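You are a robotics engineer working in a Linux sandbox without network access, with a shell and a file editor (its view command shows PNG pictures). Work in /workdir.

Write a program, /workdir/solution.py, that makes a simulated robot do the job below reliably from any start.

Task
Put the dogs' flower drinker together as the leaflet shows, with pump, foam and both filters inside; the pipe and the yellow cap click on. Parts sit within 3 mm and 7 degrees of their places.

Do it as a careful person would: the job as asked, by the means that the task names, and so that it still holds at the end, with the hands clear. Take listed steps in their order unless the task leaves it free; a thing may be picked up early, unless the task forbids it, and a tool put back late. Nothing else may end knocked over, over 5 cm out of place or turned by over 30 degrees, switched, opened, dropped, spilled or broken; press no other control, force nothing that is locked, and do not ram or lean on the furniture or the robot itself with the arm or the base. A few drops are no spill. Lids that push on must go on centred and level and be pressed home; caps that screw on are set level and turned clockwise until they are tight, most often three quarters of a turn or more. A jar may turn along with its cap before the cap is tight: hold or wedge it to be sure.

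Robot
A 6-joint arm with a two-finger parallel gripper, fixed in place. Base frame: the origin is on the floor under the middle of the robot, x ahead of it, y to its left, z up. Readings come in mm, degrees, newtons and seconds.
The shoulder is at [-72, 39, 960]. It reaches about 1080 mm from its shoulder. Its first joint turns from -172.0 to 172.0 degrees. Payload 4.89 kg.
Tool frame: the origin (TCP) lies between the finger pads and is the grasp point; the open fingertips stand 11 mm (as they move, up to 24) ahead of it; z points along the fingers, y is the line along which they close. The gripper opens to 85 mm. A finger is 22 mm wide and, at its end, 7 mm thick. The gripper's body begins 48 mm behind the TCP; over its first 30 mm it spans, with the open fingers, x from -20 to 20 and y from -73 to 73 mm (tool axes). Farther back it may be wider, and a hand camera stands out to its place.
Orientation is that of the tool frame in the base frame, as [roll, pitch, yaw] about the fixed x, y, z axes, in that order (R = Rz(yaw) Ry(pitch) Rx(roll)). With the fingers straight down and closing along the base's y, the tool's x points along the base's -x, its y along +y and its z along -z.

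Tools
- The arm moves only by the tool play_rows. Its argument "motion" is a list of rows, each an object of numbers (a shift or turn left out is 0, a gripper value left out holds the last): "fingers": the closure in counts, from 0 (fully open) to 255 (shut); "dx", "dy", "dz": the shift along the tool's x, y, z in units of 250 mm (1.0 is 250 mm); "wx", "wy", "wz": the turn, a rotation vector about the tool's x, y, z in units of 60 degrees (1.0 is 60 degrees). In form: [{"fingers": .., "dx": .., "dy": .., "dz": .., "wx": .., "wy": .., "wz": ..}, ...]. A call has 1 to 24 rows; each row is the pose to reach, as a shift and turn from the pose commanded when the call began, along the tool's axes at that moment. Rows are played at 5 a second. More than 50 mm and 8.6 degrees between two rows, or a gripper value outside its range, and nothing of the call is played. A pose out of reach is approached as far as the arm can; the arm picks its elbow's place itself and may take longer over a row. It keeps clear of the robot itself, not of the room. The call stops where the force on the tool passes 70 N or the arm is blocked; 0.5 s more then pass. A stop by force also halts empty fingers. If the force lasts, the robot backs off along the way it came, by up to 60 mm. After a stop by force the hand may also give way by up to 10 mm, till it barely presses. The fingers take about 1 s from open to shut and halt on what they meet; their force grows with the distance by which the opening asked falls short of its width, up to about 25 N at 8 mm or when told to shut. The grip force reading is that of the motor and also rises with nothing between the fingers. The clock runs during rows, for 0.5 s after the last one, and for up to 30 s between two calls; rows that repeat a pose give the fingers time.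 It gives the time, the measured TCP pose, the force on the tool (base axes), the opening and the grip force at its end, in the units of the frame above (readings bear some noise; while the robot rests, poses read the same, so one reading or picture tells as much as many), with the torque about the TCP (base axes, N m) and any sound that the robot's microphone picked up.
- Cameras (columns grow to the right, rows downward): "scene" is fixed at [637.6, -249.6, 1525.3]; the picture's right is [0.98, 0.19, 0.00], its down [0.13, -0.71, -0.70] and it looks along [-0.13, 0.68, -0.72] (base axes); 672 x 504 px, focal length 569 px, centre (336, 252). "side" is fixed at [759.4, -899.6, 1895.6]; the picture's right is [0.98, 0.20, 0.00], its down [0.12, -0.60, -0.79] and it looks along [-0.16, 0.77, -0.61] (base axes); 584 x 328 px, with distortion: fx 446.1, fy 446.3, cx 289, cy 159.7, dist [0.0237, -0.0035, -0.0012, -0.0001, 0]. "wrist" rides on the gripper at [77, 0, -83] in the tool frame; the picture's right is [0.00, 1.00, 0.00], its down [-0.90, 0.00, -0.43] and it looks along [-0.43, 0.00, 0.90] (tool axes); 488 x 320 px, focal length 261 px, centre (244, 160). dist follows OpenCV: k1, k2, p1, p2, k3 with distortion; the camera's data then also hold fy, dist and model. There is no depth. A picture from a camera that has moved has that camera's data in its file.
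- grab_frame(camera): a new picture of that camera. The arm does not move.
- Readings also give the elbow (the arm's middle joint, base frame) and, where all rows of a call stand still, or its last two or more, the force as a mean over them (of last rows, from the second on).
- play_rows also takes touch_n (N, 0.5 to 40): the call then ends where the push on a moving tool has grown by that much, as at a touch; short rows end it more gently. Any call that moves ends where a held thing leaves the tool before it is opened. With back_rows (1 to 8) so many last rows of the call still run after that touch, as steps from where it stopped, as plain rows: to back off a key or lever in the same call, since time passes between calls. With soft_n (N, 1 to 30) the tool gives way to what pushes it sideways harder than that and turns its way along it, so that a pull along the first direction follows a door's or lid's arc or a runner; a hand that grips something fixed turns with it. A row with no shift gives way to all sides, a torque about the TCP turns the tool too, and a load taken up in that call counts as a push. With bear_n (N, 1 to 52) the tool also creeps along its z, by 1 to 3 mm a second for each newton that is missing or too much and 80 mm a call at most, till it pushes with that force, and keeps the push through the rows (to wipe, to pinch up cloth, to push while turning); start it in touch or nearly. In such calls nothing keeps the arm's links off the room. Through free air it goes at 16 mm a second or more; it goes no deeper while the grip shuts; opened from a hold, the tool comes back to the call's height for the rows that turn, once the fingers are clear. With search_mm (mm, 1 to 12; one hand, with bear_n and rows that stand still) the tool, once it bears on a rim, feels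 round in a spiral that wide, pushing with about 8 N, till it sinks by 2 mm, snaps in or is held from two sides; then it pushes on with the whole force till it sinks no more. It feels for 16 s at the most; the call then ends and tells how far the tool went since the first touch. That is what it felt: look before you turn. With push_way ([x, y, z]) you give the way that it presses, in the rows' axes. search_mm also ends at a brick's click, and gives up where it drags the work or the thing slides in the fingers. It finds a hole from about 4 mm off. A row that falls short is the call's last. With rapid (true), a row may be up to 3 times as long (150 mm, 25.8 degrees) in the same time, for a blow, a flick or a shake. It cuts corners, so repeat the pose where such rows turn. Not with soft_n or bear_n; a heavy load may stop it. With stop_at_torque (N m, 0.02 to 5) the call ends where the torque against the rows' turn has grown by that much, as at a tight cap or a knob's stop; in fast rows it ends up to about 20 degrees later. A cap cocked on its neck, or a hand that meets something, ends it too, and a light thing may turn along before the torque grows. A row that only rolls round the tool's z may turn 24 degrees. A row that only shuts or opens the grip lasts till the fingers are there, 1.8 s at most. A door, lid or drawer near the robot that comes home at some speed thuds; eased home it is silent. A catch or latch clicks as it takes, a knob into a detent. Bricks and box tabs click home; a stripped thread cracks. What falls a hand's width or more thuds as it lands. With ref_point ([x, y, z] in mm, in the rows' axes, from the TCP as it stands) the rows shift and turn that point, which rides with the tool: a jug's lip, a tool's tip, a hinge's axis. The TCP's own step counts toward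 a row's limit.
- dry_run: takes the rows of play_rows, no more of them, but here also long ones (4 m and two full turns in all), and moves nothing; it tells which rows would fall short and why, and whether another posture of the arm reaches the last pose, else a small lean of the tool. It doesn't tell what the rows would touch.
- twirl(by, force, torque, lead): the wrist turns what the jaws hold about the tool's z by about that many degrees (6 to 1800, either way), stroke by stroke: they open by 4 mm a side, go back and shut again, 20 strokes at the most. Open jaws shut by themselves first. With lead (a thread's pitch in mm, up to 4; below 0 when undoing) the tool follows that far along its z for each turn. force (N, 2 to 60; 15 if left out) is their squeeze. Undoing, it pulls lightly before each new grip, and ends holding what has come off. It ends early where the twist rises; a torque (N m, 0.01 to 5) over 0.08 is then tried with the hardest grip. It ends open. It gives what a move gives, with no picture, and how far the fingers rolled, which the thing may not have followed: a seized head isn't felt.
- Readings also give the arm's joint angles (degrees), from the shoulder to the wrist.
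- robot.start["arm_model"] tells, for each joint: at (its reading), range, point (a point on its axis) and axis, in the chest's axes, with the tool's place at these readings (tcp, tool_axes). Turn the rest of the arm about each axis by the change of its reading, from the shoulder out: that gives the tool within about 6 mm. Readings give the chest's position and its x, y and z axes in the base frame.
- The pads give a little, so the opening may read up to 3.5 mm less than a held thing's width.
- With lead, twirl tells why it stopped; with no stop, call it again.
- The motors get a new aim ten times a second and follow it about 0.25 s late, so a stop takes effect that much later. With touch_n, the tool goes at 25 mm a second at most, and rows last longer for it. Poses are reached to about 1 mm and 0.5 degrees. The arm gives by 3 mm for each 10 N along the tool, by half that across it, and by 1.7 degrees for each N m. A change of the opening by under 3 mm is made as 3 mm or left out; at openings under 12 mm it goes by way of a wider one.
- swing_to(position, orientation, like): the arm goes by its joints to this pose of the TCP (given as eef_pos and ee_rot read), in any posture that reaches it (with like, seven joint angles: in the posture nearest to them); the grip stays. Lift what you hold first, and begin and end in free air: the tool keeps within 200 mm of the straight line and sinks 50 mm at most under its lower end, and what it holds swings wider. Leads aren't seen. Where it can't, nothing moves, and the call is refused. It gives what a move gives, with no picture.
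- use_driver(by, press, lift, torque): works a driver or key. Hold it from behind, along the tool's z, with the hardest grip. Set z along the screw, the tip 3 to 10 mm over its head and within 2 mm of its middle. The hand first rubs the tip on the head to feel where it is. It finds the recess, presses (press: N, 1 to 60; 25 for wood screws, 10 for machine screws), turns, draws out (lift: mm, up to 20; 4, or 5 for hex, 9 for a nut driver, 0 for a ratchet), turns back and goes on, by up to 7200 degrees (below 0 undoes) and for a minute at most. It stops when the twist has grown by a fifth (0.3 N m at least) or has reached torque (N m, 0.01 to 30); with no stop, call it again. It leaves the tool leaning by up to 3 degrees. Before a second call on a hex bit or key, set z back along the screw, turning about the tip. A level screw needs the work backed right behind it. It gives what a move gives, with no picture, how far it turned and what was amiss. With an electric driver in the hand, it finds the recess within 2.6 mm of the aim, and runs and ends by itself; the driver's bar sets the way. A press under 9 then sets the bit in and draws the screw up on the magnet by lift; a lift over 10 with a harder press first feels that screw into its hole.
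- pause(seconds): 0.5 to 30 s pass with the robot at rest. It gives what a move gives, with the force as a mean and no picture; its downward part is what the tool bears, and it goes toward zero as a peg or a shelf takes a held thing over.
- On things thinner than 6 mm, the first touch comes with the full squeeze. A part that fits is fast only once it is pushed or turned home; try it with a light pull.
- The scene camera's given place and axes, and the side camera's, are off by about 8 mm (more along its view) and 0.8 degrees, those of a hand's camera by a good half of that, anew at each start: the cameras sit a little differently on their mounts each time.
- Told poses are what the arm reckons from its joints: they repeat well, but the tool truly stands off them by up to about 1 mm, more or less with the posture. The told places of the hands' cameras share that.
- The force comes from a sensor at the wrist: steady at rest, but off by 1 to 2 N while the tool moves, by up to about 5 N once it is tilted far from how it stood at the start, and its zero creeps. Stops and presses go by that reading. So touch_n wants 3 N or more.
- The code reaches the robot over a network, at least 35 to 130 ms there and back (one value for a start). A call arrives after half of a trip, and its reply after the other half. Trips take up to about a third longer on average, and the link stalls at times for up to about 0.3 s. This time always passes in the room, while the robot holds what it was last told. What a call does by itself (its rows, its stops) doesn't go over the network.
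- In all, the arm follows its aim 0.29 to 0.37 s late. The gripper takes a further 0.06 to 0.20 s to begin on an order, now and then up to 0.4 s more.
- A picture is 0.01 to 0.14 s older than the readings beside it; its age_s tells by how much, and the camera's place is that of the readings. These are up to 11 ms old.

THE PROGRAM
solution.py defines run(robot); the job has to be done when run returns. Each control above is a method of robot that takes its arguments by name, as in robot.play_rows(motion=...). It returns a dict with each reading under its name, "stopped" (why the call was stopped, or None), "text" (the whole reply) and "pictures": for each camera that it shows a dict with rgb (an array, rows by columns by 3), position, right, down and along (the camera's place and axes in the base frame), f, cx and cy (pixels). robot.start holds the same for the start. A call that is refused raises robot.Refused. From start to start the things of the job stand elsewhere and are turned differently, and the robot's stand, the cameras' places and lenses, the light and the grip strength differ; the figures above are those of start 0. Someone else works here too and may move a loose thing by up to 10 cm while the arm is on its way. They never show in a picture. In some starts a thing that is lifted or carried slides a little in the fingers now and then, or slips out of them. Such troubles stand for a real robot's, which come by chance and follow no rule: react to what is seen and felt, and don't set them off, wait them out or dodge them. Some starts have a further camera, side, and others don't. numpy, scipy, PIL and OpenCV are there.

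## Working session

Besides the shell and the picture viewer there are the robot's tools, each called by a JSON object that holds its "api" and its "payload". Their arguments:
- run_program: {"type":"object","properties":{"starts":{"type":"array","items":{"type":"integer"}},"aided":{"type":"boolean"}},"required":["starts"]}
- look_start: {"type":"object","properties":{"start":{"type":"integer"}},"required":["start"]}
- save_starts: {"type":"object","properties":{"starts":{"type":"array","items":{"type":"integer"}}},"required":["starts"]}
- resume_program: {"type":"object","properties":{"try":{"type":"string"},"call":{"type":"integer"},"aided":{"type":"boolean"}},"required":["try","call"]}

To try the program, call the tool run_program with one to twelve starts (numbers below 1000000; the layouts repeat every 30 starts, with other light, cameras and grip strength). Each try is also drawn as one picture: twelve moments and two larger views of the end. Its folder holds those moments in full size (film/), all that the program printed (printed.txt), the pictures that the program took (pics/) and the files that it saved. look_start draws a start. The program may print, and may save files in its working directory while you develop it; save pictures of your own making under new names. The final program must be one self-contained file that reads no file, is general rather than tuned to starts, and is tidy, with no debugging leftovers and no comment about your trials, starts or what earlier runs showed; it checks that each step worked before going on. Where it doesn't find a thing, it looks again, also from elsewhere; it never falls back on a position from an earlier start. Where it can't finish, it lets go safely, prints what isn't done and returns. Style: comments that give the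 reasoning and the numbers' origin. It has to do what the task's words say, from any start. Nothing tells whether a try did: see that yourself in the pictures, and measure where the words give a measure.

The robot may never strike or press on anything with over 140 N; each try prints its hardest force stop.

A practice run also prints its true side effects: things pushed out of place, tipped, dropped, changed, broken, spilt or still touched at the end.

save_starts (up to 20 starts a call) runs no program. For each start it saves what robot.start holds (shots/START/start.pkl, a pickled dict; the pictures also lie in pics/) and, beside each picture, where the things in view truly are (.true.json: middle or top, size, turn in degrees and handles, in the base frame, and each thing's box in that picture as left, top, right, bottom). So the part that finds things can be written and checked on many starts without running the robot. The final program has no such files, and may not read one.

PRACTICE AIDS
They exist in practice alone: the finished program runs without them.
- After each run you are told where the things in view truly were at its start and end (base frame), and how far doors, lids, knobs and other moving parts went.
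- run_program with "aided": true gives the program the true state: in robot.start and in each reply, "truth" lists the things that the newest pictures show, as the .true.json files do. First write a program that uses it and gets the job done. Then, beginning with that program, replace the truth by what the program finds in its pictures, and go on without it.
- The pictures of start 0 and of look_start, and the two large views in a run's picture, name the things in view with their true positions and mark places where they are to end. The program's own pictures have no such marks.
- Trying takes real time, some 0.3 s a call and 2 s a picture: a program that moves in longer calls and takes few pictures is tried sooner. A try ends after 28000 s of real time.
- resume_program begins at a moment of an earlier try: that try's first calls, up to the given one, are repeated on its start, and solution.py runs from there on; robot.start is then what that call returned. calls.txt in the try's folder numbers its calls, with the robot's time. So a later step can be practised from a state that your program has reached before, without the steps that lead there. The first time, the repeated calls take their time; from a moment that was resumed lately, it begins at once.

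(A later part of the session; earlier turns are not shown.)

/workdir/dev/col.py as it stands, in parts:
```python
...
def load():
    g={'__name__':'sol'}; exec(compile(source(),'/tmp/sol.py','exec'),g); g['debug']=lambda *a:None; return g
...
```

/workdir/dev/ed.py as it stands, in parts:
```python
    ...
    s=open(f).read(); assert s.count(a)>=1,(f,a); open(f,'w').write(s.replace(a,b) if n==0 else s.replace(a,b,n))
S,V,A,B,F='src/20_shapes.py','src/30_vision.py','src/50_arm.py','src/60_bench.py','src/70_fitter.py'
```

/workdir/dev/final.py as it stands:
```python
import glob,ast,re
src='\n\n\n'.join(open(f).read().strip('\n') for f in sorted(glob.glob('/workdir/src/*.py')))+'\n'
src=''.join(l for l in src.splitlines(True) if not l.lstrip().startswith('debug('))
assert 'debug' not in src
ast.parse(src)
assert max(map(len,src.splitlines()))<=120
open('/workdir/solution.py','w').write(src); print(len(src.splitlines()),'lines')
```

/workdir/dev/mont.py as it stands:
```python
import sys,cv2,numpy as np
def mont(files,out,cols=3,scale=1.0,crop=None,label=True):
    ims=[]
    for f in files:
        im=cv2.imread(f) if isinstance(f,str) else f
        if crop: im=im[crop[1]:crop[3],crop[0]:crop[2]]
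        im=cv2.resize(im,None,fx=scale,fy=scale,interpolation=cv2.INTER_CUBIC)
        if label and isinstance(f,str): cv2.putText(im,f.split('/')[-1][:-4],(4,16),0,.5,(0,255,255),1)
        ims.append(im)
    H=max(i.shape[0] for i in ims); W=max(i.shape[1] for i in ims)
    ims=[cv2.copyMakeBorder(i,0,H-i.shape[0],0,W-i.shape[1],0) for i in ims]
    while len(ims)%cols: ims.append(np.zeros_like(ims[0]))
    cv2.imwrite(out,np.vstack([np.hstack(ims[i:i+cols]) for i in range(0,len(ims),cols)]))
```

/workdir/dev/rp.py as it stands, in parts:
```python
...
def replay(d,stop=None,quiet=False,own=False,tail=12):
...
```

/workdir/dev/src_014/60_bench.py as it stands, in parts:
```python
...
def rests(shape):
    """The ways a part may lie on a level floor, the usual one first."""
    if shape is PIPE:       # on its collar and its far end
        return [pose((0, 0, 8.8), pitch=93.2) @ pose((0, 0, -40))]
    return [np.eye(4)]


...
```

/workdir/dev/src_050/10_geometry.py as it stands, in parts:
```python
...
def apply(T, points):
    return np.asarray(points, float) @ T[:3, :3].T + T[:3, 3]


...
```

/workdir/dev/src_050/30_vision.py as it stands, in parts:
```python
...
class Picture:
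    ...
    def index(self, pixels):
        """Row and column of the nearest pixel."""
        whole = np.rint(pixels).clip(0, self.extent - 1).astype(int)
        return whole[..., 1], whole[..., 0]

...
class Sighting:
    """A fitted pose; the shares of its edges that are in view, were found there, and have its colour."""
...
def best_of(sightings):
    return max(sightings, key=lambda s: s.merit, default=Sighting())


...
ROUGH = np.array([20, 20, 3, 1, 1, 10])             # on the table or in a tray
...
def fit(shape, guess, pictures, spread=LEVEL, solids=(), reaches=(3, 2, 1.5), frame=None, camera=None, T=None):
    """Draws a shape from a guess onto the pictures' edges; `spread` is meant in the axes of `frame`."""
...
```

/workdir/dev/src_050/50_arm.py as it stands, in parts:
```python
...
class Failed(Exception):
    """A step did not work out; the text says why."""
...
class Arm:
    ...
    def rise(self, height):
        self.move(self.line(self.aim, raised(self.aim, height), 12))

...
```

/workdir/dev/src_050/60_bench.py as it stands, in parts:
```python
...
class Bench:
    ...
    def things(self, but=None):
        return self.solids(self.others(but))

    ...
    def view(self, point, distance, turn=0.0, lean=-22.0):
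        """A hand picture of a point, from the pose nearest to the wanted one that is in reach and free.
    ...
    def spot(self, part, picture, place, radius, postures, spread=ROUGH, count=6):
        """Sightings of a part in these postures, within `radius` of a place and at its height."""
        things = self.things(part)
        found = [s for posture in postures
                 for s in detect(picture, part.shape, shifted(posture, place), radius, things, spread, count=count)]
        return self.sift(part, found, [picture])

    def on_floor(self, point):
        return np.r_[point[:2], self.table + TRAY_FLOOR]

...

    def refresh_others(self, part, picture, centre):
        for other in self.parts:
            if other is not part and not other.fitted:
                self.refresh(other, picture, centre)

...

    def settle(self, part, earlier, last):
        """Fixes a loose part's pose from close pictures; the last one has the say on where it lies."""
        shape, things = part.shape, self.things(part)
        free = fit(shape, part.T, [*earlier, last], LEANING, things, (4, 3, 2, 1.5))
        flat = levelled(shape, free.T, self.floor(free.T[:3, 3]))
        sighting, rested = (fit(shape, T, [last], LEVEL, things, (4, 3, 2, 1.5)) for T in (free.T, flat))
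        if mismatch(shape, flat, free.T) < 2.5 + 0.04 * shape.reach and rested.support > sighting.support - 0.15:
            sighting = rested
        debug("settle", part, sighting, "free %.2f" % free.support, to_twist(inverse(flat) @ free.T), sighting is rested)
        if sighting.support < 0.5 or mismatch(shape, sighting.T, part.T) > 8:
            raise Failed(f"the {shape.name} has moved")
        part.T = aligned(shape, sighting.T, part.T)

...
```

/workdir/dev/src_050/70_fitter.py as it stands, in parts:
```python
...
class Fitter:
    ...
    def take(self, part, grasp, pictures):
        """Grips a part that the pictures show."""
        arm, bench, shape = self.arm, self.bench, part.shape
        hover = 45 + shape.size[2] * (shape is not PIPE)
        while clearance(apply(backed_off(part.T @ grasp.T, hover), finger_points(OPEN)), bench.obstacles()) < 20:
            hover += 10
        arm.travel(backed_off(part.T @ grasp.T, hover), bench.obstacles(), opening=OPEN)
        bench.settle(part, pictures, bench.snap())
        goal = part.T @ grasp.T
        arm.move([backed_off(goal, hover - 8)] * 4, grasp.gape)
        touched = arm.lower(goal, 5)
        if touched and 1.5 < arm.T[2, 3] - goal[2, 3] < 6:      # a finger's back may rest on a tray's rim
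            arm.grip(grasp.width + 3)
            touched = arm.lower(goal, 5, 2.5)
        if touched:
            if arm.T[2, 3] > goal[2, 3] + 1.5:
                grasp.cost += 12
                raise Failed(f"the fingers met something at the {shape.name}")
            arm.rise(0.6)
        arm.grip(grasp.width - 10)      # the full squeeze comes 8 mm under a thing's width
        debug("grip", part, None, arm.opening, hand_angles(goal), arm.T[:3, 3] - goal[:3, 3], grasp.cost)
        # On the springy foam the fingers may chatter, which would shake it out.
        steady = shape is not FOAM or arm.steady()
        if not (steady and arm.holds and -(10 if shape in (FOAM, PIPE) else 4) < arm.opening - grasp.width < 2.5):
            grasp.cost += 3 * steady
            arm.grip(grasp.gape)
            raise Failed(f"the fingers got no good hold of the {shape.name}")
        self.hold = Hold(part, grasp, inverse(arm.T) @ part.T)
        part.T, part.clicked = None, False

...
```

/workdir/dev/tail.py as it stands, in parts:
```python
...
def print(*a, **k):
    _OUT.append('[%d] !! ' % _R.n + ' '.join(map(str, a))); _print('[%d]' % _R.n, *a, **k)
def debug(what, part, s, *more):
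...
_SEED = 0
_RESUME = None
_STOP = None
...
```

{"api": "run_program", "payload": {"starts": [4056], "aided": true}}

```text
start 4056: the program ran to its end; ended at 475 s after 233 calls; force stops 0; side effects: none; picture: runs/052_start4056/film.png
truly, at the start (base frame, mm): drinker basin middle [613.0, 483.0, 771.0], turned -37.0 degrees; drinker pump middle [285.0, 622.0, 764.0], turned 67.0 degrees; filter foam middle [358.0, 540.0, 759.0], turned 50.0 degrees; filter pan middle [457.0, 680.0, 760.0], turned 122.0 degrees; charcoal filter middle [641.0, 270.0, 751.0], turned -80.0 degrees; charcoal filter middle [705.0, 219.0, 751.0], turned -53.0 degrees; drinking deck middle [858.0, 307.0, 755.0], turned -53.0 degrees; daisy ring middle [744.0, 143.0, 751.0], turned -115.0 degrees; riser pipe middle [416.0, 569.0, 753.0], turned 126.0 degrees; spout cap middle [743.0, 304.0, 752.0], turned -123.0 degrees; drinker parts tray middle [414.0, 654.0, 748.0], turned -45.0 degrees
truly, at the end (base frame, mm): drinker basin middle [613.0, 483.0, 771.0], turned -37.0 degrees; drinker pump middle [607.0, 487.0, 768.0], turned -37.0 degrees; filter foam middle [566.0, 517.0, 763.0], turned -37.0 degrees; filter pan middle [613.0, 483.0, 810.0], turned 143.0 degrees; charcoal filter middle [653.0, 453.0, 806.0], turned 143.0 degrees; charcoal filter middle [573.0, 513.0, 806.0], turned -37.0 degrees; drinking deck middle [613.0, 482.0, 825.0], turned -37.0 degrees; daisy ring middle [613.0, 483.0, 843.0], turned -80.0 degrees; riser pipe middle [613.0, 482.0, 818.0], turned -164.0 degrees; spout cap middle [613.0, 482.0, 859.0], turned -104.0 degrees; drinker leaflet middle [847.0, 648.0, 873.0], turned -43.0 degrees; drinker parts tray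 middle [414.0, 654.0, 748.0], turned -45.0 degrees; drinker parts tray middle [799.0, 261.0, 746.0], turned -53.0 degrees
[139] Trying again: the fingers got no good hold of the filter.
[233] The drinker is put together.
[233] cpu 66 calls 233
```

```bash
cd /workdir && cat runs/051_start4056/pics/080_wrist.json; ls runs/051_start4056/pics/*wrist.png | tr '\n' ' '; grep -n -i "pan" runs/052_start4056/debug.txt | head -20; python3 - <<'E'
import sys; sys.path[:0]=['dev']
from mont import mont
d='runs/051_start4056/pics/'
mont([d+'%03d_wrist.png'%i for i in (20,22,25,27,55,58,80,82,88,90,96,98)],'/tmp/m1.png',cols=3,scale=0.9)
E
```

```text
{"position": [408.8, 558.2, 945.3], "right": [-0.847, 0.5316, 0.003], "down": [0.5309, 0.8455, 0.0582], "along": [0.0285, 0.0509, -0.9983], "f": 260.7, "cx": 244.0, "cy": 160.0, "age_s": 0.035}runs/051_start4056/pics/000_wrist.png runs/051_start4056/pics/004_wrist.png runs/051_start4056/pics/007_wrist.png runs/051_start4056/pics/009_wrist.png runs/051_start4056/pics/012_wrist.png runs/051_start4056/pics/014_wrist.png runs/051_start4056/pics/017_wrist.png runs/051_start4056/pics/020_wrist.png runs/051_start4056/pics/022_wrist.png runs/051_start4056/pics/025_wrist.png runs/051_start4056/pics/027_wrist.png runs/051_start4056/pics/038_wrist.png runs/051_start4056/pics/048_wrist.png runs/051_start4056/pics/051_wrist.png runs/051_start4056/pics/053_wrist.png runs/051_start4056/pics/055_wrist.png runs/051_start4056/pics/058_wrist.png runs/051_start4056/pics/066_wrist.png runs/051_start4056/pics/072_wrist.png runs/051_start4056/pics/075_wrist.png runs/051_start4056/pics/077_wrist.png runs/051_start4056/pics/080_wrist.png runs/051_start4056/pics/082_wrist.png runs/051_start4056/pics/088_wrist.png runs/051_start4056/pics/090_wrist.png runs/051_start4056/pics/096_wrist.png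 runs/051_start4056/pics/098_wrist.png runs/051_start4056/pics/104_wrist.png runs/051_start4056/pics/106_wrist.png runs/051_start4056/pics/112_wrist.png runs/051_start4056/pics/114_wrist.png runs/051_start4056/pics/120_wrist.png runs/051_start4056/pics/122_wrist.png runs/051_start4056/pics/128_wrist.png runs/051_start4056/pics/130_wrist.png runs/051_start4056/pics/135_wrist.png runs/051_start4056/pics/138_wrist.png runs/051_start4056/pics/143_wrist.png runs/051_start4056/pics/145_wrist.png runs/051_start4056/pics/151_wrist.png runs/051_start4056/pics/153_wrist.png runs/051_start4056/pics/159_wrist.png runs/051_start4056/pics/161_wrist.png runs/051_start4056/pics/167_wrist.png runs/051_start4056/pics/169_wrist.png 10:[17] survey pan m0.99 s0.99 c1.34 v1.00 at [456.6 679.9 759.9] err [-0.4 -0.1 -0.1] tilt 0/0
54:[95] close pan m1.00 s1.00 c1.26 v1.00 at [456.  679.8 760.5] err [-1.  -0.2  0.5] tilt 0/0
55:[97] settle pan m0.99 s0.99 c1.26 v0.97 at [456.  679.7 760.1] err [-1.  -0.3  0.1] tilt 0/0 free 1.00 [-0.   0.   0.5  0.1  0.  -0. ] True
56:[100] grip pan 31.9 [61.5  0.  -0. ] [-0.6 -0.1 -0.1] 0
57:[104] held slid pan m0.82 s0.98 c1.20 v0.63 at [611.5 483.1 894.3] err [-1.5 -0.9  0.3] tilt 0/0 [ 0.2  1.7 -0.5  0.1  0.  -0. ] firm 0.98
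59:[106] down pan [ 0.2  0.2 -0.4  0.1  0.1  0.1] 0.7  True
60:[111] rival pan m0.00 s0.00 c0.00 v0.00 at [612.2 482.4 810.1] err [-0.8 -1.6  0.1] tilt 0/0 [ 0. -0.  0.  0.  0.  0.]
61:[111] seated pan m0.93 s0.93 c1.29 v0.85 at [612.  483.  810.1] err [-1.  -1.   0.1] tilt 0/1 [-0.5  0.5 -0.   0.6  0.  -0. ]
66:[122] follow pan m0.67 s0.98 c1.43 v0.51 at [612.  483.4 810.6] err [-1.  -0.6  0.6] tilt 0/0 [-0.8  0.7  0.4 -0.  -0.1 -0.1]
68:[131] follow pan m0.94 s0.94 c1.19 v0.88 at [612.2 483.1 810.3] err [-0.8 -0.9  0.3] tilt 0/0 [ 0.4 -0.1  0.2  0.1 -0.2  0.1]
81:[154] follow pan m0.63 s0.99 c1.21 v0.48 at [612.  483.7 810.1] err [-1.  -0.3  0.1] tilt 0/0 [-0.5  0.3 -0.1  0.  -0.   0.1]
83:[163] follow pan m0.92 s0.92 c1.03 v0.91 at [612.1 483.6 809.8] err [-0.9 -0.4 -0.2] tilt 0/0 [ 0.1  0.  -0.3  0.1  0.   0. ]
90:[174] follow pan m0.19 s0.88 c1.43 v0.16 at [612.  482.6 810. ] err [-1.  -1.4  0. ] tilt 0/0 [ 0.5 -0.9 -0.1  0.   0.  -0.1]
```

View /tmp/m1.png

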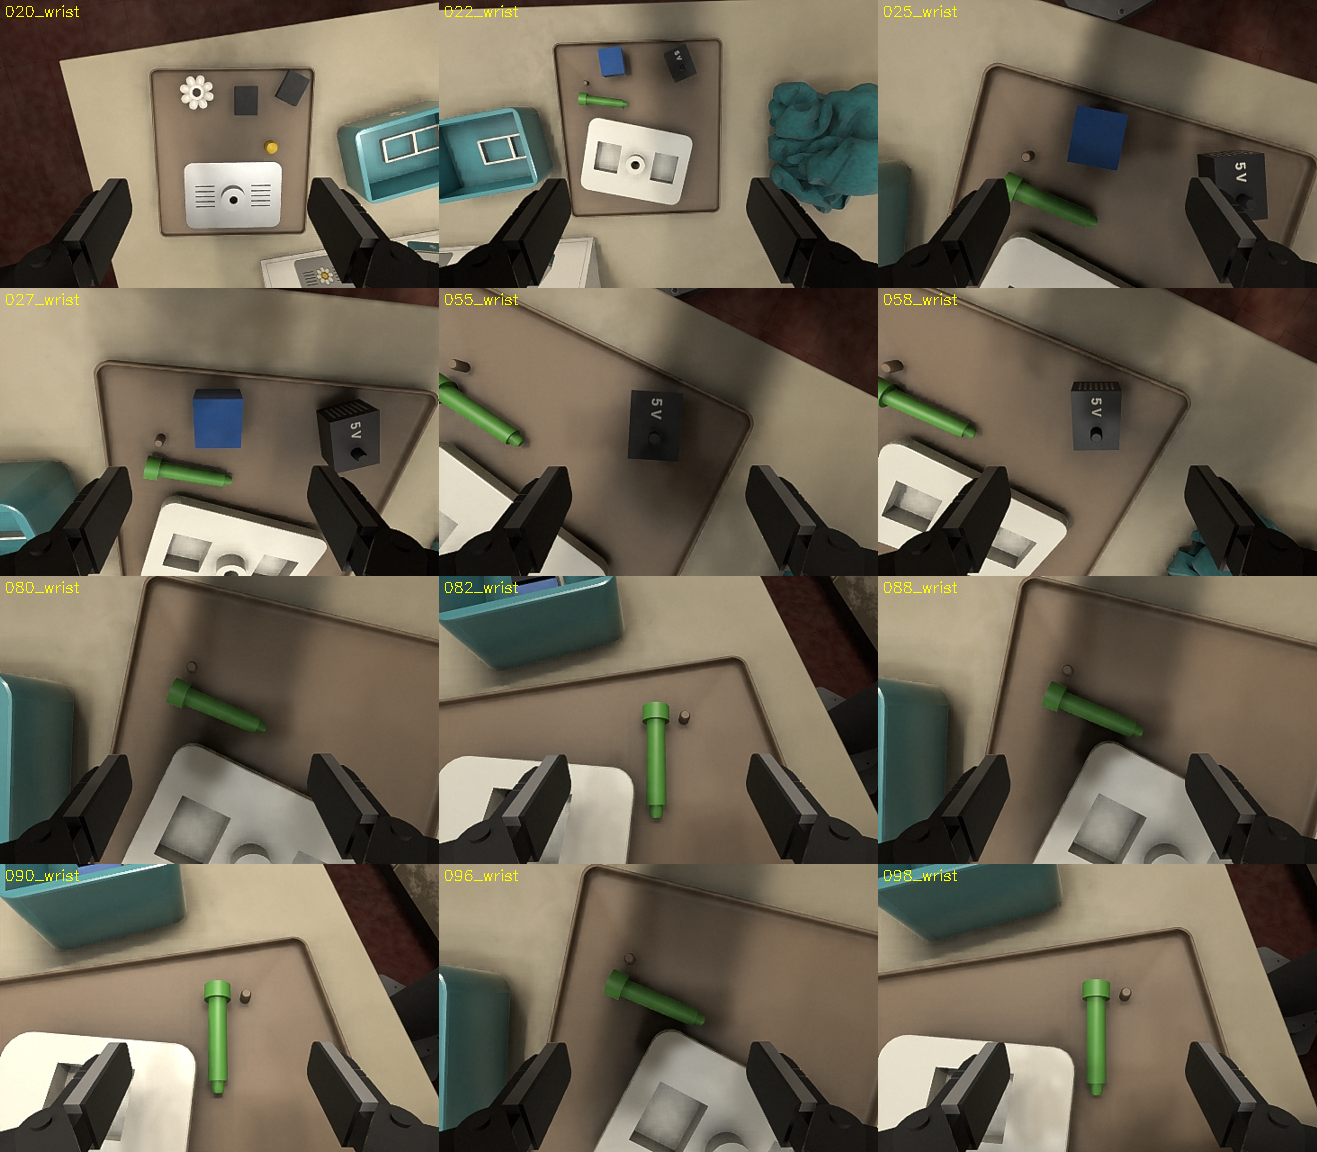

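```bash
cd /workdir && sed -n 28,46p runs/052_start4056/debug.txt | cut -c1-170; cat > /tmp/chk.py <<'E'
import sys,json; sys.path[:0]=['dev']
from rp import *
g=replay('052_start4056',stop=65,quiet=True,own=True)
bench=g['bench']; pan=bench.parts[4]; print('pan believed',pan.T[:3,3])
for i in (80,88,96,104):
    j=json.load(open('runs/051_start4056/pics/%03d_wrist.json'%i)); j['rgb']=cv2.imread('runs/051_start4056/pics/%03d_wrist.png'%i)[...,::-1].copy()
    p=g['Picture'](j,bench.cameras['wrist'],())
    s=g['fit'](pan.shape,pan.T,[p],g['ROUGH'],bench.things(pan),(5,3,2,1.5))
    print(i,'merit %.2f support %.2f share %.2f'%(s.merit,s.support,s.share),s.T[:3,3])
E
timeout 200 python3 /tmp/chk.py
```

```text
[43] follow basin m0.87 s0.87 c1.87 v0.76 at [612.1 482.2 770.7] err [-0.9 -0.8 -0.3] tilt 0/0 [-1.1 -0.4  0.1  0.1 -0.2 -0.1]
[43] rival foam m0.65 s0.65 c1.40 v0.91 at [565.6 516.2 763.7] err [-0.4 -0.8  0.7] tilt 0/9 [ 2.3 -0.5  1.3  0.6 -9.1 -1.4]
[43] seated foam m0.96 s0.96 c1.40 v1.00 at [565.1 516.7 762.8] err [-0.9 -0.3 -0.2] tilt 0/1 [-0.5 -0.4  0.1  0.7 -0.8 -0.1]
[45] close pump m0.81 s0.81 c1.43 v1.00 at [284.3 621.7 759.9] err [-0.7 -0.3 -4.1] tilt 0/1
[47] settle pump m1.00 s1.00 c1.43 v1.00 at [284.3 621.6 758.6] err [-0.7 -0.4 -5.4] tilt 0/0 free 0.91 [ 0.1  0.   0.6  0.2 -0.4 -0. ] True
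[50] grip pump 36.1 [66.7  0.  -0. ] [ 0.1 -0.2  0.4] 0.0
[54] held slid pump m0.90 s0.90 c1.34 v0.86 at [606.1 487.1 837. ] err [-0.9  0.1 -4. ] tilt 0/0 [ 0.2 -0.9 -1.1 -0.  -0.1  0. ] firm 0.90
[54] follow basin m0.61 s0.75 c1.96 v0.61 at [611.9 482.6 770.8] err [-1.1 -0.4 -0.2] tilt 0/0 [-0.5  0.1  0.1  0.  -0.1 -0. ]
[56] down pump [ 0.2 -0.3 -0.9 -0.1 -0.1 -0.2] 1.1  True
[63] follow basin m0.76 s0.83 c1.93 v0.69 at [612.  482.6 770.7] err [-1.  -0.4 -0.3] tilt 0/0 [ 0.1  0.1  0.   0.  -0.1  0. ]
[63] rival pump m0.58 s0.58 c1.30 v1.00 at [605.8 487.2 765.2] err [-0.2  0.2 -2.8] tilt 0/18 [-4.3  0.2  3.3  1.1 17.8  1. ]
[63] seated pump m0.92 s0.92 c1.42 v1.00 at [605.7 487.1 762.9] err [-0.3  0.1 -5.1] tilt 0/1 [ 0.3 -0.1  0.3  0.4 -0.4  0.1]
[65] close pipe m0.96 s0.96 c1.27 v1.00 at [412.3 566.4 753.4] err [-0.7 -0.6  1.4] tilt 93/92
[67] settle pipe m0.94 s0.94 c1.31 v1.00 at [412.2 566.5 752.4] err [-0.8 -0.5  0.4] tilt 93/93 free 0.94 [-1.  -0.  -0.1 -0.  -1.6  0. ] True
[70] grip pipe 14.0 [124.9 -48.2   0. ] [-0.3  0.3 -0.4] 0.0
[75] held slid pipe m0.94 s0.94 c1.22 v0.77 at [611.6 482.4 859.8] err [-0.4 -0.6 -1.2] tilt 1/1 [ 2.1  0.7  0.5  0.7 -1.2 -0.8] firm 0.90
[75] follow basin m0.53 s0.93 c2.26 v0.43 at [611.5 482.3 770.6] err [-1.5 -0.7 -0.4] tilt 0/0 [-0.2 -0.6 -0.1 -0.  -0.   0. ]
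[77] down pipe [-0.6 -0.2 -0.5  0.2 -0.2  0.1] 1.8  True
[78] push pipe [ 1.  -0.2  1.   0.1 -1.1  0. ] 15.4 
-> End('end')
pan believed [456.6 679.8 743.4]
80 merit 0.42 support 0.81 share 0.39 [456.2 679.7 744.4]
88 merit 0.05 support 0.14 share 0.36 [456.7 679.3 743.3]
96 merit 0.05 support 0.12 share 0.34 [454.2 683.5 742.7]
104 merit 0.04 support 0.11 share 0.36 [456.4 679.6 744.4]
```

```bash
cd /workdir && cat src/50_arm.py
```

```text
# ------------------------------------------------------------------------------------------------
# The arm
# ------------------------------------------------------------------------------------------------

class Failed(Exception):
    """A step did not work out; the text says why."""


class Missing(Failed):
    """A thing was not found, however it was looked for."""


class Kinematics:
    """The arm as robot.start describes it, to tell beforehand which poses it reaches."""

    def __init__(self, start):
        model = start["arm_model"]
        self.used = [i for i, axis in enumerate(model["axis"]) if np.any(axis)]
        chest = pose(start["chest position"])
        chest[:3, :3] = np.transpose(start["chest axes"])
        self.home = np.array(model["at"])[self.used]
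        self.limits = np.array(model["range"])[self.used]
        self.points = apply(chest, np.array(model["point"])[self.used])
        self.axes = np.array(model["axis"])[self.used] @ chest[:3, :3].T
        tool = pose(model["tcp"])
        tool[:3, :3] = np.transpose(model["tool_axes"])
        self.tool = chest @ tool
        # The model is good to 6 mm, and near the stretched elbow that is worth many degrees.
        self.margin = np.array([3, 3, 18, 3, 3, 4])

    def azimuth(self, point):
        return bearing(point - self.points[0])

    def outward(self, point, radius):
        """How far a point lies outside a circle round the first joint, as a vector."""
        return (np.linalg.norm((point - self.points[0])[:2]) - radius) * towards(self.azimuth(point))

    def forward(self, q):
        """The tool's pose, and each joint's point and axis."""
        turns = Rotation.from_rotvec(self.axes * (q - self.home)[:, None], degrees=True).as_matrix()
        R, t, points, axes = np.eye(3), np.zeros(3), [], []
        for turn, point, axis in zip(turns, self.points, self.axes):
            points.append(R @ point + t)
            axes.append(R @ axis)
            R, t = R @ turn, t + R @ (point - turn @ point)
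        T = np.eye(4)
        T[:3, :3], T[:3, 3] = R @ self.tool[:3, :3], apply(self.tool, (0, 0, 0)) @ R.T + t
        return T, np.array(points), np.array(axes)

    def solve(self, T):
        """The joint angles for a tool pose in the posture that the arm began in, or None."""
        q = self.home.copy()
        q[0] += wrap(self.azimuth(T[:3, 3]) - self.azimuth(self.tool[:3, 3]))
        q[5] += q[0] - self.home[0] - hand_angles(T)[0] + hand_angles(self.tool)[0]
        for _ in range(30):
            now, points, axes = self.forward(q)
            turn = Rotation.from_matrix(T[:3, :3] @ now[:3, :3].T).as_rotvec()
            error = np.r_[(T[:3, 3] - now[:3, 3]) / 300, turn]
            if np.abs(error).max() < 1e-3:
                q[5] = wrap(q[5])
                inside = (q > self.limits[:, 0] + self.margin) & (q < self.limits[:, 1] - self.margin)
                return q if inside.all() else None
            J = np.c_[np.cross(axes, now[:3, 3] - points) / 300, axes].T
            step = np.degrees(np.linalg.solve(J.T @ J + 1e-3 * np.eye(6), J.T @ error))
            q += step / max(1, np.abs(step).max() / 25)
        return None


OPEN = 85.0
LENS = np.array([77.0, 0.0, -83.0])         # the hand camera's place in the tool frame
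SIGHT = np.array([-0.43, 0.0, 0.903])       # and the way it looks


def counts(opening):
    """The finger order for an opening, from the openings read at these orders."""
    return float(np.interp(opening, (0, 1.5, 18.0, 35.3, 52.4, 68.5, 85.2), (255, 247, 200, 150, 100, 50, 0)))


class Arm:
    def __init__(self, robot):
        self.robot, self.kinematics = robot, Kinematics(robot.start)
        self.heard = ""
        self.note(robot.start)

    def note(self, reply, expected=None):
        roll, pitch, yaw = reply["ee_rot"]
        self.T = self.aim = pose(reply["eef_pos"], yaw, pitch, roll)
        self.joints = np.array(reply["joint angles"])[self.kinematics.used]
        self.opening, self.lift = reply["gripper_width"], reply["contact_force"][2]
        self.holds = reply["grasp_force"] > 3       # empty fingers read 0, the soft foam 8 N, hard things 30 N
        self.heard += str(reply.get("heard", ""))
        if expected is not None and not reply["stopped"]:
            # Rows count from the commanded pose, of which the arm leaves up to a quarter degree undone.
            turn = to_twist(inverse(self.T) @ expected)[3:]
            self.aim = self.T @ from_twist(np.r_[0, 0, 0, turn * min(1, 0.27 / (np.linalg.norm(turn) + 1e-9))])
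        return reply.get("stopped")

    def reaches(self, T, solids):
        """Whether the arm gets there, with the housings of its wrist joints (radius 60 mm) free."""
        q = self.kinematics.solve(T)
        if q is None:
            return False
        housings = np.vstack([self.kinematics.forward(q)[1][3:5], apply(T, (0, 0, -242))])
        return clearance(housings, solids, 80) >= 80

    def play(self, poses, opening=None, **options):
        """Goes through the poses; returns why it was stopped, or None."""
        for first in range(0, len(poses), 24):
            batch = poses[first:first + 24]
            rows = [dict(zip(("dx", "dy", "dz", "wx", "wy", "wz"),
                             (to_twist(inverse(self.aim) @ T) / (250, 250, 250, 60, 60, 60)).tolist()))
                    for T in batch]
            if opening is not None:
                rows[0]["fingers"] = counts(opening)
            try:
                stopped = self.note(self.robot.play_rows(motion=rows, **options), batch[-1])
            except self.robot.Refused as refusal:
                raise Failed(f"the arm refused a move ({refusal})") from refusal
            if stopped:
                return stopped
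        return None

    def line(self, A, B, step=40.0):
        """Poses from A to B. The hand turns the way that keeps the last joint within its range."""
        ends = []
        for T in (A, B):
            angles, q = hand_angles(T), self.kinematics.solve(T)
            q = self.joints if q is None else q
            angles[0] += 360 * round((q[0] - q[5] - angles[0]) / 360)
            ends.append(np.r_[T[:3, 3], angles])
        change = ends[1] - ends[0]
        count = int(max(np.linalg.norm(change[:3]) / step, np.abs(change[3:]).sum() / 7.5)) + 1
        return [hand(v[:3], *v[3:]) for v in ends[0] + np.arange(1, count + 1)[:, None] / count * change]

    def move(self, poses, opening=None, **options):
        """A move that is meant to meet nothing."""
        stopped = self.play(poses, opening, **options)
        if stopped:
            raise Failed(f"a move was {stopped}")

    def rise(self, height):
        self.move(self.line(self.aim, raised(self.aim, height), 12))

    def lower(self, goal, force, step=5.0):
        """Goes toward a pose until the tool meets something with that force."""
        return self.play(self.line(self.aim, goal, step), touch_n=force)

    def press(self, force, seconds, **options):
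        """Pushes straight down, then eases off again: the arm yields half a millimetre for each newton."""
        idle, down = self.lift, self.T[:3, :3].T @ (0, 0, -1)
        self.play([self.aim] * round(5 * seconds), bear_n=force, push_way=down.tolist(), **options)
        for _ in range(3):
            if self.lift > idle + 3:
                self.play([raised(self.aim, 0.35 * (self.lift - idle))] * 2)

    def grip(self, opening):
        self.play([self.aim] * 2, opening)

    def steady(self):
        """Whether the fingers are at rest. At rest their opening reads the same within half a millimetre."""
        openings = [self.opening]
        for _ in range(2):
            self.play([self.aim])
            openings.append(self.opening)
        return np.ptp(openings) < 0.8

    def travel(self, goal, solids, load=np.empty((0, 3)), opening=None):
        """Goes to a pose just high enough to clear everything, so that a load that slips falls only a little."""
        points = np.vstack([finger_points(round(self.opening))[::7], finger_points(opening or 0)[::7], BODY, load])
        start, step = self.aim, 22 if len(load) else 32
        low = min(start[2, 3], goal[2, 3])
        # The second route leads by half the arm's reach, where it can turn the hand any way.
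        inward = [shifted(T, -self.kinematics.outward(T[:3, 3], 600)) for T in (start, goal)]
        for corners in ([start, goal], [start, *inward, goal]):
            way = [start] + [T for A, B in itertools.pairwise(corners) for T in self.line(A, B, step)]
            # A move that ends downward ends true sideways.
            least = [start[2, 3]] + [low] * (len(way) - 2) + [goal[2, 3] + 6]
            heights = np.array([self.headroom(T, z, points, solids) for T, z in zip(way, least)])
            apart = abs(np.subtract.outer(range(len(way)), range(len(way))))
            heights = (heights - step * (apart - 1).clip(0)).max(1)     # ramps instead of steps
            way = [raised(T, z - T[2, 3]) for T, z in zip(way, heights)]
            if all(self.reaches(T, solids) for T in way[1:]):
                if heights[0] > start[2, 3] + 1:
                    self.move(self.line(start, way[0], step / 2))
                return self.move(way[1:] + self.line(way[-1], goal, 22), opening)
        raise Failed("there is no free way")

    def headroom(self, T, least, points, solids):
        """The lowest height at which the hand may pass a place; the arm cuts corners by up to 15 mm."""
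        passes = [raised(T, z - T[2, 3]) for z in least + np.arange(0, 400, 8)]
        free = list(itertools.dropwhile(lambda T: clearance(apply(T, points), solids) < 18, passes)) or passes[-1:]
        return next((T for T in free[::3] if self.reaches(T, solids)), free[0])[2, 3]
```

```bash
cd /workdir && python3 - <<'E'
p='src/60_bench.py'; s=open(p).read()
old=s[s.index('    def refresh_others(self'):s.index('    def settle(self')]
new='''    def look_round(self, part):
        """Checks on a part's neighbours from high up; a close picture shows too little of a large one."""
        self.refresh_others(part, self.view(part.trace, 430, 0, -15), part.trace)

    def refresh_others(self, part, picture, centre):
        for other in self.parts:
            if other is not part and not other.fitted:
                self.refresh(other, picture, centre)

    def refresh(self, part, picture, centre):
        """Brings a part's place up to date, as far as a picture taken for another part shows it."""
        shape, seen = part.shape, Sighting(part.T)
        if part.T is not None:
            seen = fit(shape, part.T, [picture], ROUGH, self.things(part), (5, 3, 2, 1.5))
            if seen.merit > 0.6:
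                part.T = seen.T
            # Slid along its length, a part still shows half of its edges where they were.
            if seen.support > 0.7 or seen.share < 0.6:
                return
            part.trace = apply(part.T, shape.middle)
        best = best_of(self.spot(part, picture, self.on_floor(centre), 130 + shape.reach, shape.rests[:1]))
        debug("refresh", part, best, "seen %.2f %.2f" % (seen.support, seen.share))
        if best.merit > max(0.7, seen.merit + 0.1):
            part.T = best.T
        elif seen.support < 0.5:
            part.T = None

'''
open(p,'w').write(s.replace(old,new))
p='src/70_fitter.py'; s=open(p).read()
old='''                grasp.cost += 12
                raise Failed(f"the fingers met'''
new='''                grasp.cost += 12
                arm.rise(40)
                bench.look_round(part)      # a neighbour may have been moved
                raise Failed(f"the fingers met'''
assert old in s; open(p,'w').write(s.replace(old,new))
E
grep -n "class Sighting" -A16 src/30_vision.py; grep -n "def best_of" -A4 src/30_vision.py; sed -i "s/^_RESUME = None/_RESUME = ('052_start4056', 66)/" dev/tail.py; sh dev/build.sh
```

```text
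145:class Sighting:
146-    """A fitted pose; the shares of its edges that are in view, were found there, and have its colour."""
147-
148-    def __init__(self, T=None, share=0.0, support=0.0, colour=0.0):
149-        self.T, self.share, self.support, self.colour = T, share, support, colour
150-        self.merit = support * min(1.0, colour) * min(1.0, share / 0.75)
151-
152-
153-def best_of(sightings):
154-    return max(sightings, key=lambda s: s.merit, default=Sighting())
155-
156-
157-# How far a thing may be from a guess of its pose: shifts (mm) and turns (degrees) about x, y, z.
158-LEVEL = np.array([20, 20, 0.02, 0.01, 0.01, 10])    # on a floor whose height is known
159-GRAZED = np.array([20, 20, 1, 0.15, 0.15, 10])      # there, in a view so flat that the arm's own 1 mm shows
160-ROUGH = np.array([20, 20, 3, 1, 1, 10])             # on the table or in a tray
161-LEANING = np.array([20, 20, 3, 3, 3, 10])           # or on a tray's rim
153:def best_of(sightings):
154-    return max(sightings, key=lambda s: s.merit, default=Sighting())
155-
156-
157-# How far a thing may be from a guess of its pose: shifts (mm) and turns (degrees) about x, y, z.
```

{"api": "resume_program", "payload": {"try": "051_start4056", "call": 65, "aided": true}}

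```text
start 4056: the program ran to its end; ended at 456 s after 147 calls; force stops 0; side effects: none; picture: runs/053_start4056/film.png
truly, at the start (base frame, mm): drinker basin middle [613.0, 483.0, 771.0], turned -37.0 degrees; drinker pump middle [285.0, 622.0, 764.0], turned 67.0 degrees; filter foam middle [358.0, 540.0, 759.0], turned 50.0 degrees; filter pan middle [457.0, 680.0, 760.0], turned 122.0 degrees; charcoal filter middle [641.0, 270.0, 751.0], turned -80.0 degrees; charcoal filter middle [705.0, 219.0, 751.0], turned -53.0 degrees; drinking deck middle [858.0, 307.0, 755.0], turned -53.0 degrees; daisy ring middle [744.0, 143.0, 751.0], turned -115.0 degrees; riser pipe middle [416.0, 569.0, 753.0], turned 126.0 degrees; spout cap middle [743.0, 304.0, 752.0], turned -123.0 degrees; drinker parts tray middle [414.0, 654.0, 748.0], turned -45.0 degrees
truly, at the end (base frame, mm): drinker basin middle [613.0, 483.0, 771.0], turned -37.0 degrees; drinker pump middle [607.0, 487.0, 768.0], turned -36.0 degrees; filter foam middle [566.0, 517.0, 763.0], turned -37.0 degrees; filter pan middle [613.0, 483.0, 810.0], turned 144.0 degrees; charcoal filter middle [653.0, 453.0, 806.0], turned 144.0 degrees; charcoal filter middle [572.0, 513.0, 806.0], turned -36.0 degrees; drinking deck middle [613.0, 483.0, 825.0], turned -36.0 degrees; daisy ring middle [612.0, 483.0, 843.0], turned -81.0 degrees; riser pipe middle [613.0, 483.0, 818.0], turned -162.0 degrees; spout cap middle [613.0, 483.0, 859.0], turned -104.0 degrees; drinker leaflet middle [847.0, 648.0, 873.0], turned -43.0 degrees; drinker parts tray middle [414.0, 654.0, 748.0], turned -45.0 degrees; drinker parts tray middle [798.0, 261.0, 746.0], turned -52.0 degrees
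[72] Trying again: the fingers met something at the pipe.
[213] The drinker is put together.
[213] cpu 66 calls 213
```

```bash
cd /workdir; sed -n '/\[65\]/,/\[105\]/p' runs/053_start4056/debug.txt | cut -c1-170; sed -i "s/^_RESUME = .*/_RESUME = None/" dev/tail.py
```

```text
[65] close pipe m0.95 s0.95 c1.27 v1.00 at [412.3 566.4 753.5] err [-0.7 -0.6  1.5] tilt 93/92
[67] settle pipe m0.93 s0.93 c1.33 v1.00 at [412.1 566.7 752.4] err [-0.9 -0.3  0.4] tilt 93/93 free 0.94 [-0.7 -0.  -0.1 -0.  -1.7  0. ] True
[72] refresh pan m1.00 s1.00 c1.36 v1.00 at [429.6 692.4 760.7] err [-0.4 -0.6  0.7] tilt 0/0 seen 0.24 1.00
[72] !! Trying again: the fingers met something at the pipe.
[74] close pipe m0.95 s0.95 c1.29 v1.00 at [412.4 566.2 753.8] err [-0.6 -0.8  1.8] tilt 93/92
[76] settle pipe m0.88 s0.88 c1.28 v0.92 at [412.7 566.3 752.4] err [-0.3 -0.7  0.4] tilt 93/93 free 0.93 [-0.7 -0.  -0.1 -0.  -0.8  0. ] True
[79] grip pipe 19.3 [125.  -38.2   0. ] [-0.5 -0.3 -0.5] 73.0
[84] held slid pipe m0.66 s0.91 c0.81 v0.68 at [611.2 483.3 861. ] err [-0.8  0.3 -0. ] tilt 1/0 [ 0.4  1.  -0.  -0.2 -0.   0.3] firm 0.91
[84] follow basin m0.78 s0.78 c2.35 v0.78 at [611.2 482.3 771. ] err [-1.8 -0.7  0. ] tilt 0/0 [-0.5 -0.8  0.4  0.  -0.1 -0. ]
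[86] down pipe [-1.2  0.  -0.7 -0.1 -0.3 -0.1] 3.4  True
[87] push pipe [ 0.2  0.1  0.5 -0.1 -0.9  0. ] 16.7 snap
[93] follow basin m0.79 s0.79 c2.26 v0.83 at [612.2 482.6 770.8] err [-0.8 -0.4 -0.2] tilt 0/0 [ 0.6  0.9  0.2  0.1 -0.1  0. ]
[93] rival pipe m0.00 s0.00 c0.00 v0.00 at [612.2 482.6 817.6] err [ 0.2 -0.4 -0.4] tilt 0/0 [ 0. -0.  0.  0.  0. -0.]
[93] seated pipe m0.84 s0.84 c1.27 v1.00 at [611.2 482.4 817.8] err [-0.8 -0.6 -0.2] tilt 0/0 [-0.7 -1.1  0.1 -0.4 -0.1 -0. ]
[95] close pan m1.00 s1.00 c1.26 v1.00 at [429.  692.5 760.5] err [-1.  -0.5  0.5] tilt 0/0
[97] settle pan m0.99 s0.99 c1.26 v0.97 at [428.8 691.9 760.1] err [-1.2 -1.1  0.1] tilt 0/0 free 0.98 [-0.   0.   0.2  0.2  0.1  0. ] True
[100] grip pan 31.9 [60.  0.  0.] [-0.3  0.2  0.3] 0
[103] held slid pan m0.79 s0.98 c1.18 v0.61 at [611.2 483.6 894.2] err [-0.8 -0.4  0.2] tilt 0/0 [-1.1  1.6 -0.4  0.2 -0.  -0. ] firm 0.98
[103] follow basin m0.00 s0.00 c0.00 v0.00 at [612.2 482.6 770.6] err [-0.8 -0.4 -0.4] tilt 0/0 [ 0. -0.  0.  0.  0. -0.]
[105] down pan [  0.1   0.4 -56.5   0.2  -0.1   0. ] 0.7  True
```

```bash
cd /workdir && python3 dev/final.py && cp -r src dev/src_053 && cp solution.py dev/solution_053.py && grep -c -i -E "debug|truth|pickle|_ASKEW" solution.py; python3 -c "import solution"; cat dev/measure.py
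```

```text
1812 lines
0
"""stdin lines: start: then x y z yaw for basin, pump, foam, pan, filter, filter, deck, daisy, pipe, cap (';' between)"""
import sys,numpy as np
wrap=lambda a,p:(a+p/2)%p-p/2
W=[('pump',-8,768,360),('foam',-57.7,763,180),('pan',0,810,180),('filter',50.2,806,180),('filter',50.2,806,180),('deck',0,825,180),('daisy',0,843,45),('pipe',0,818,0),('cap',0,859,0)]
for l in sys.stdin:
    if ':' not in l: continue
    n,r=l.split(':'); v=np.array([[float(a) for a in p.split()] for p in r.split(';')]); b=v[0]; y=np.radians(b[3])
    R=np.array([[np.cos(y),np.sin(y),0],[-np.sin(y),np.cos(y),0],[0,0,1]]); out=[]; sides=0
    for (name,x,z,per),t in zip(W,v[1:]):
        p=R@(t[:3]-(b[0],b[1],0))
        if name=='filter': x*=np.sign(p[0]); sides+=np.sign(p[0])
        out.append((np.linalg.norm(p-(x,0,z)),abs(wrap(t[3]-b[3],per)) if per else 0,name))
    d=max(out); a=max(out,key=lambda o:o[1])
    print(n,'OK ' if d[0]<=3 and a[1]<=7 and sides==0 and len(out)==9 else 'BAD','worst %.1f mm (%s), %.0f deg (%s)'%(d[0],d[2],a[1],a[2]))
```

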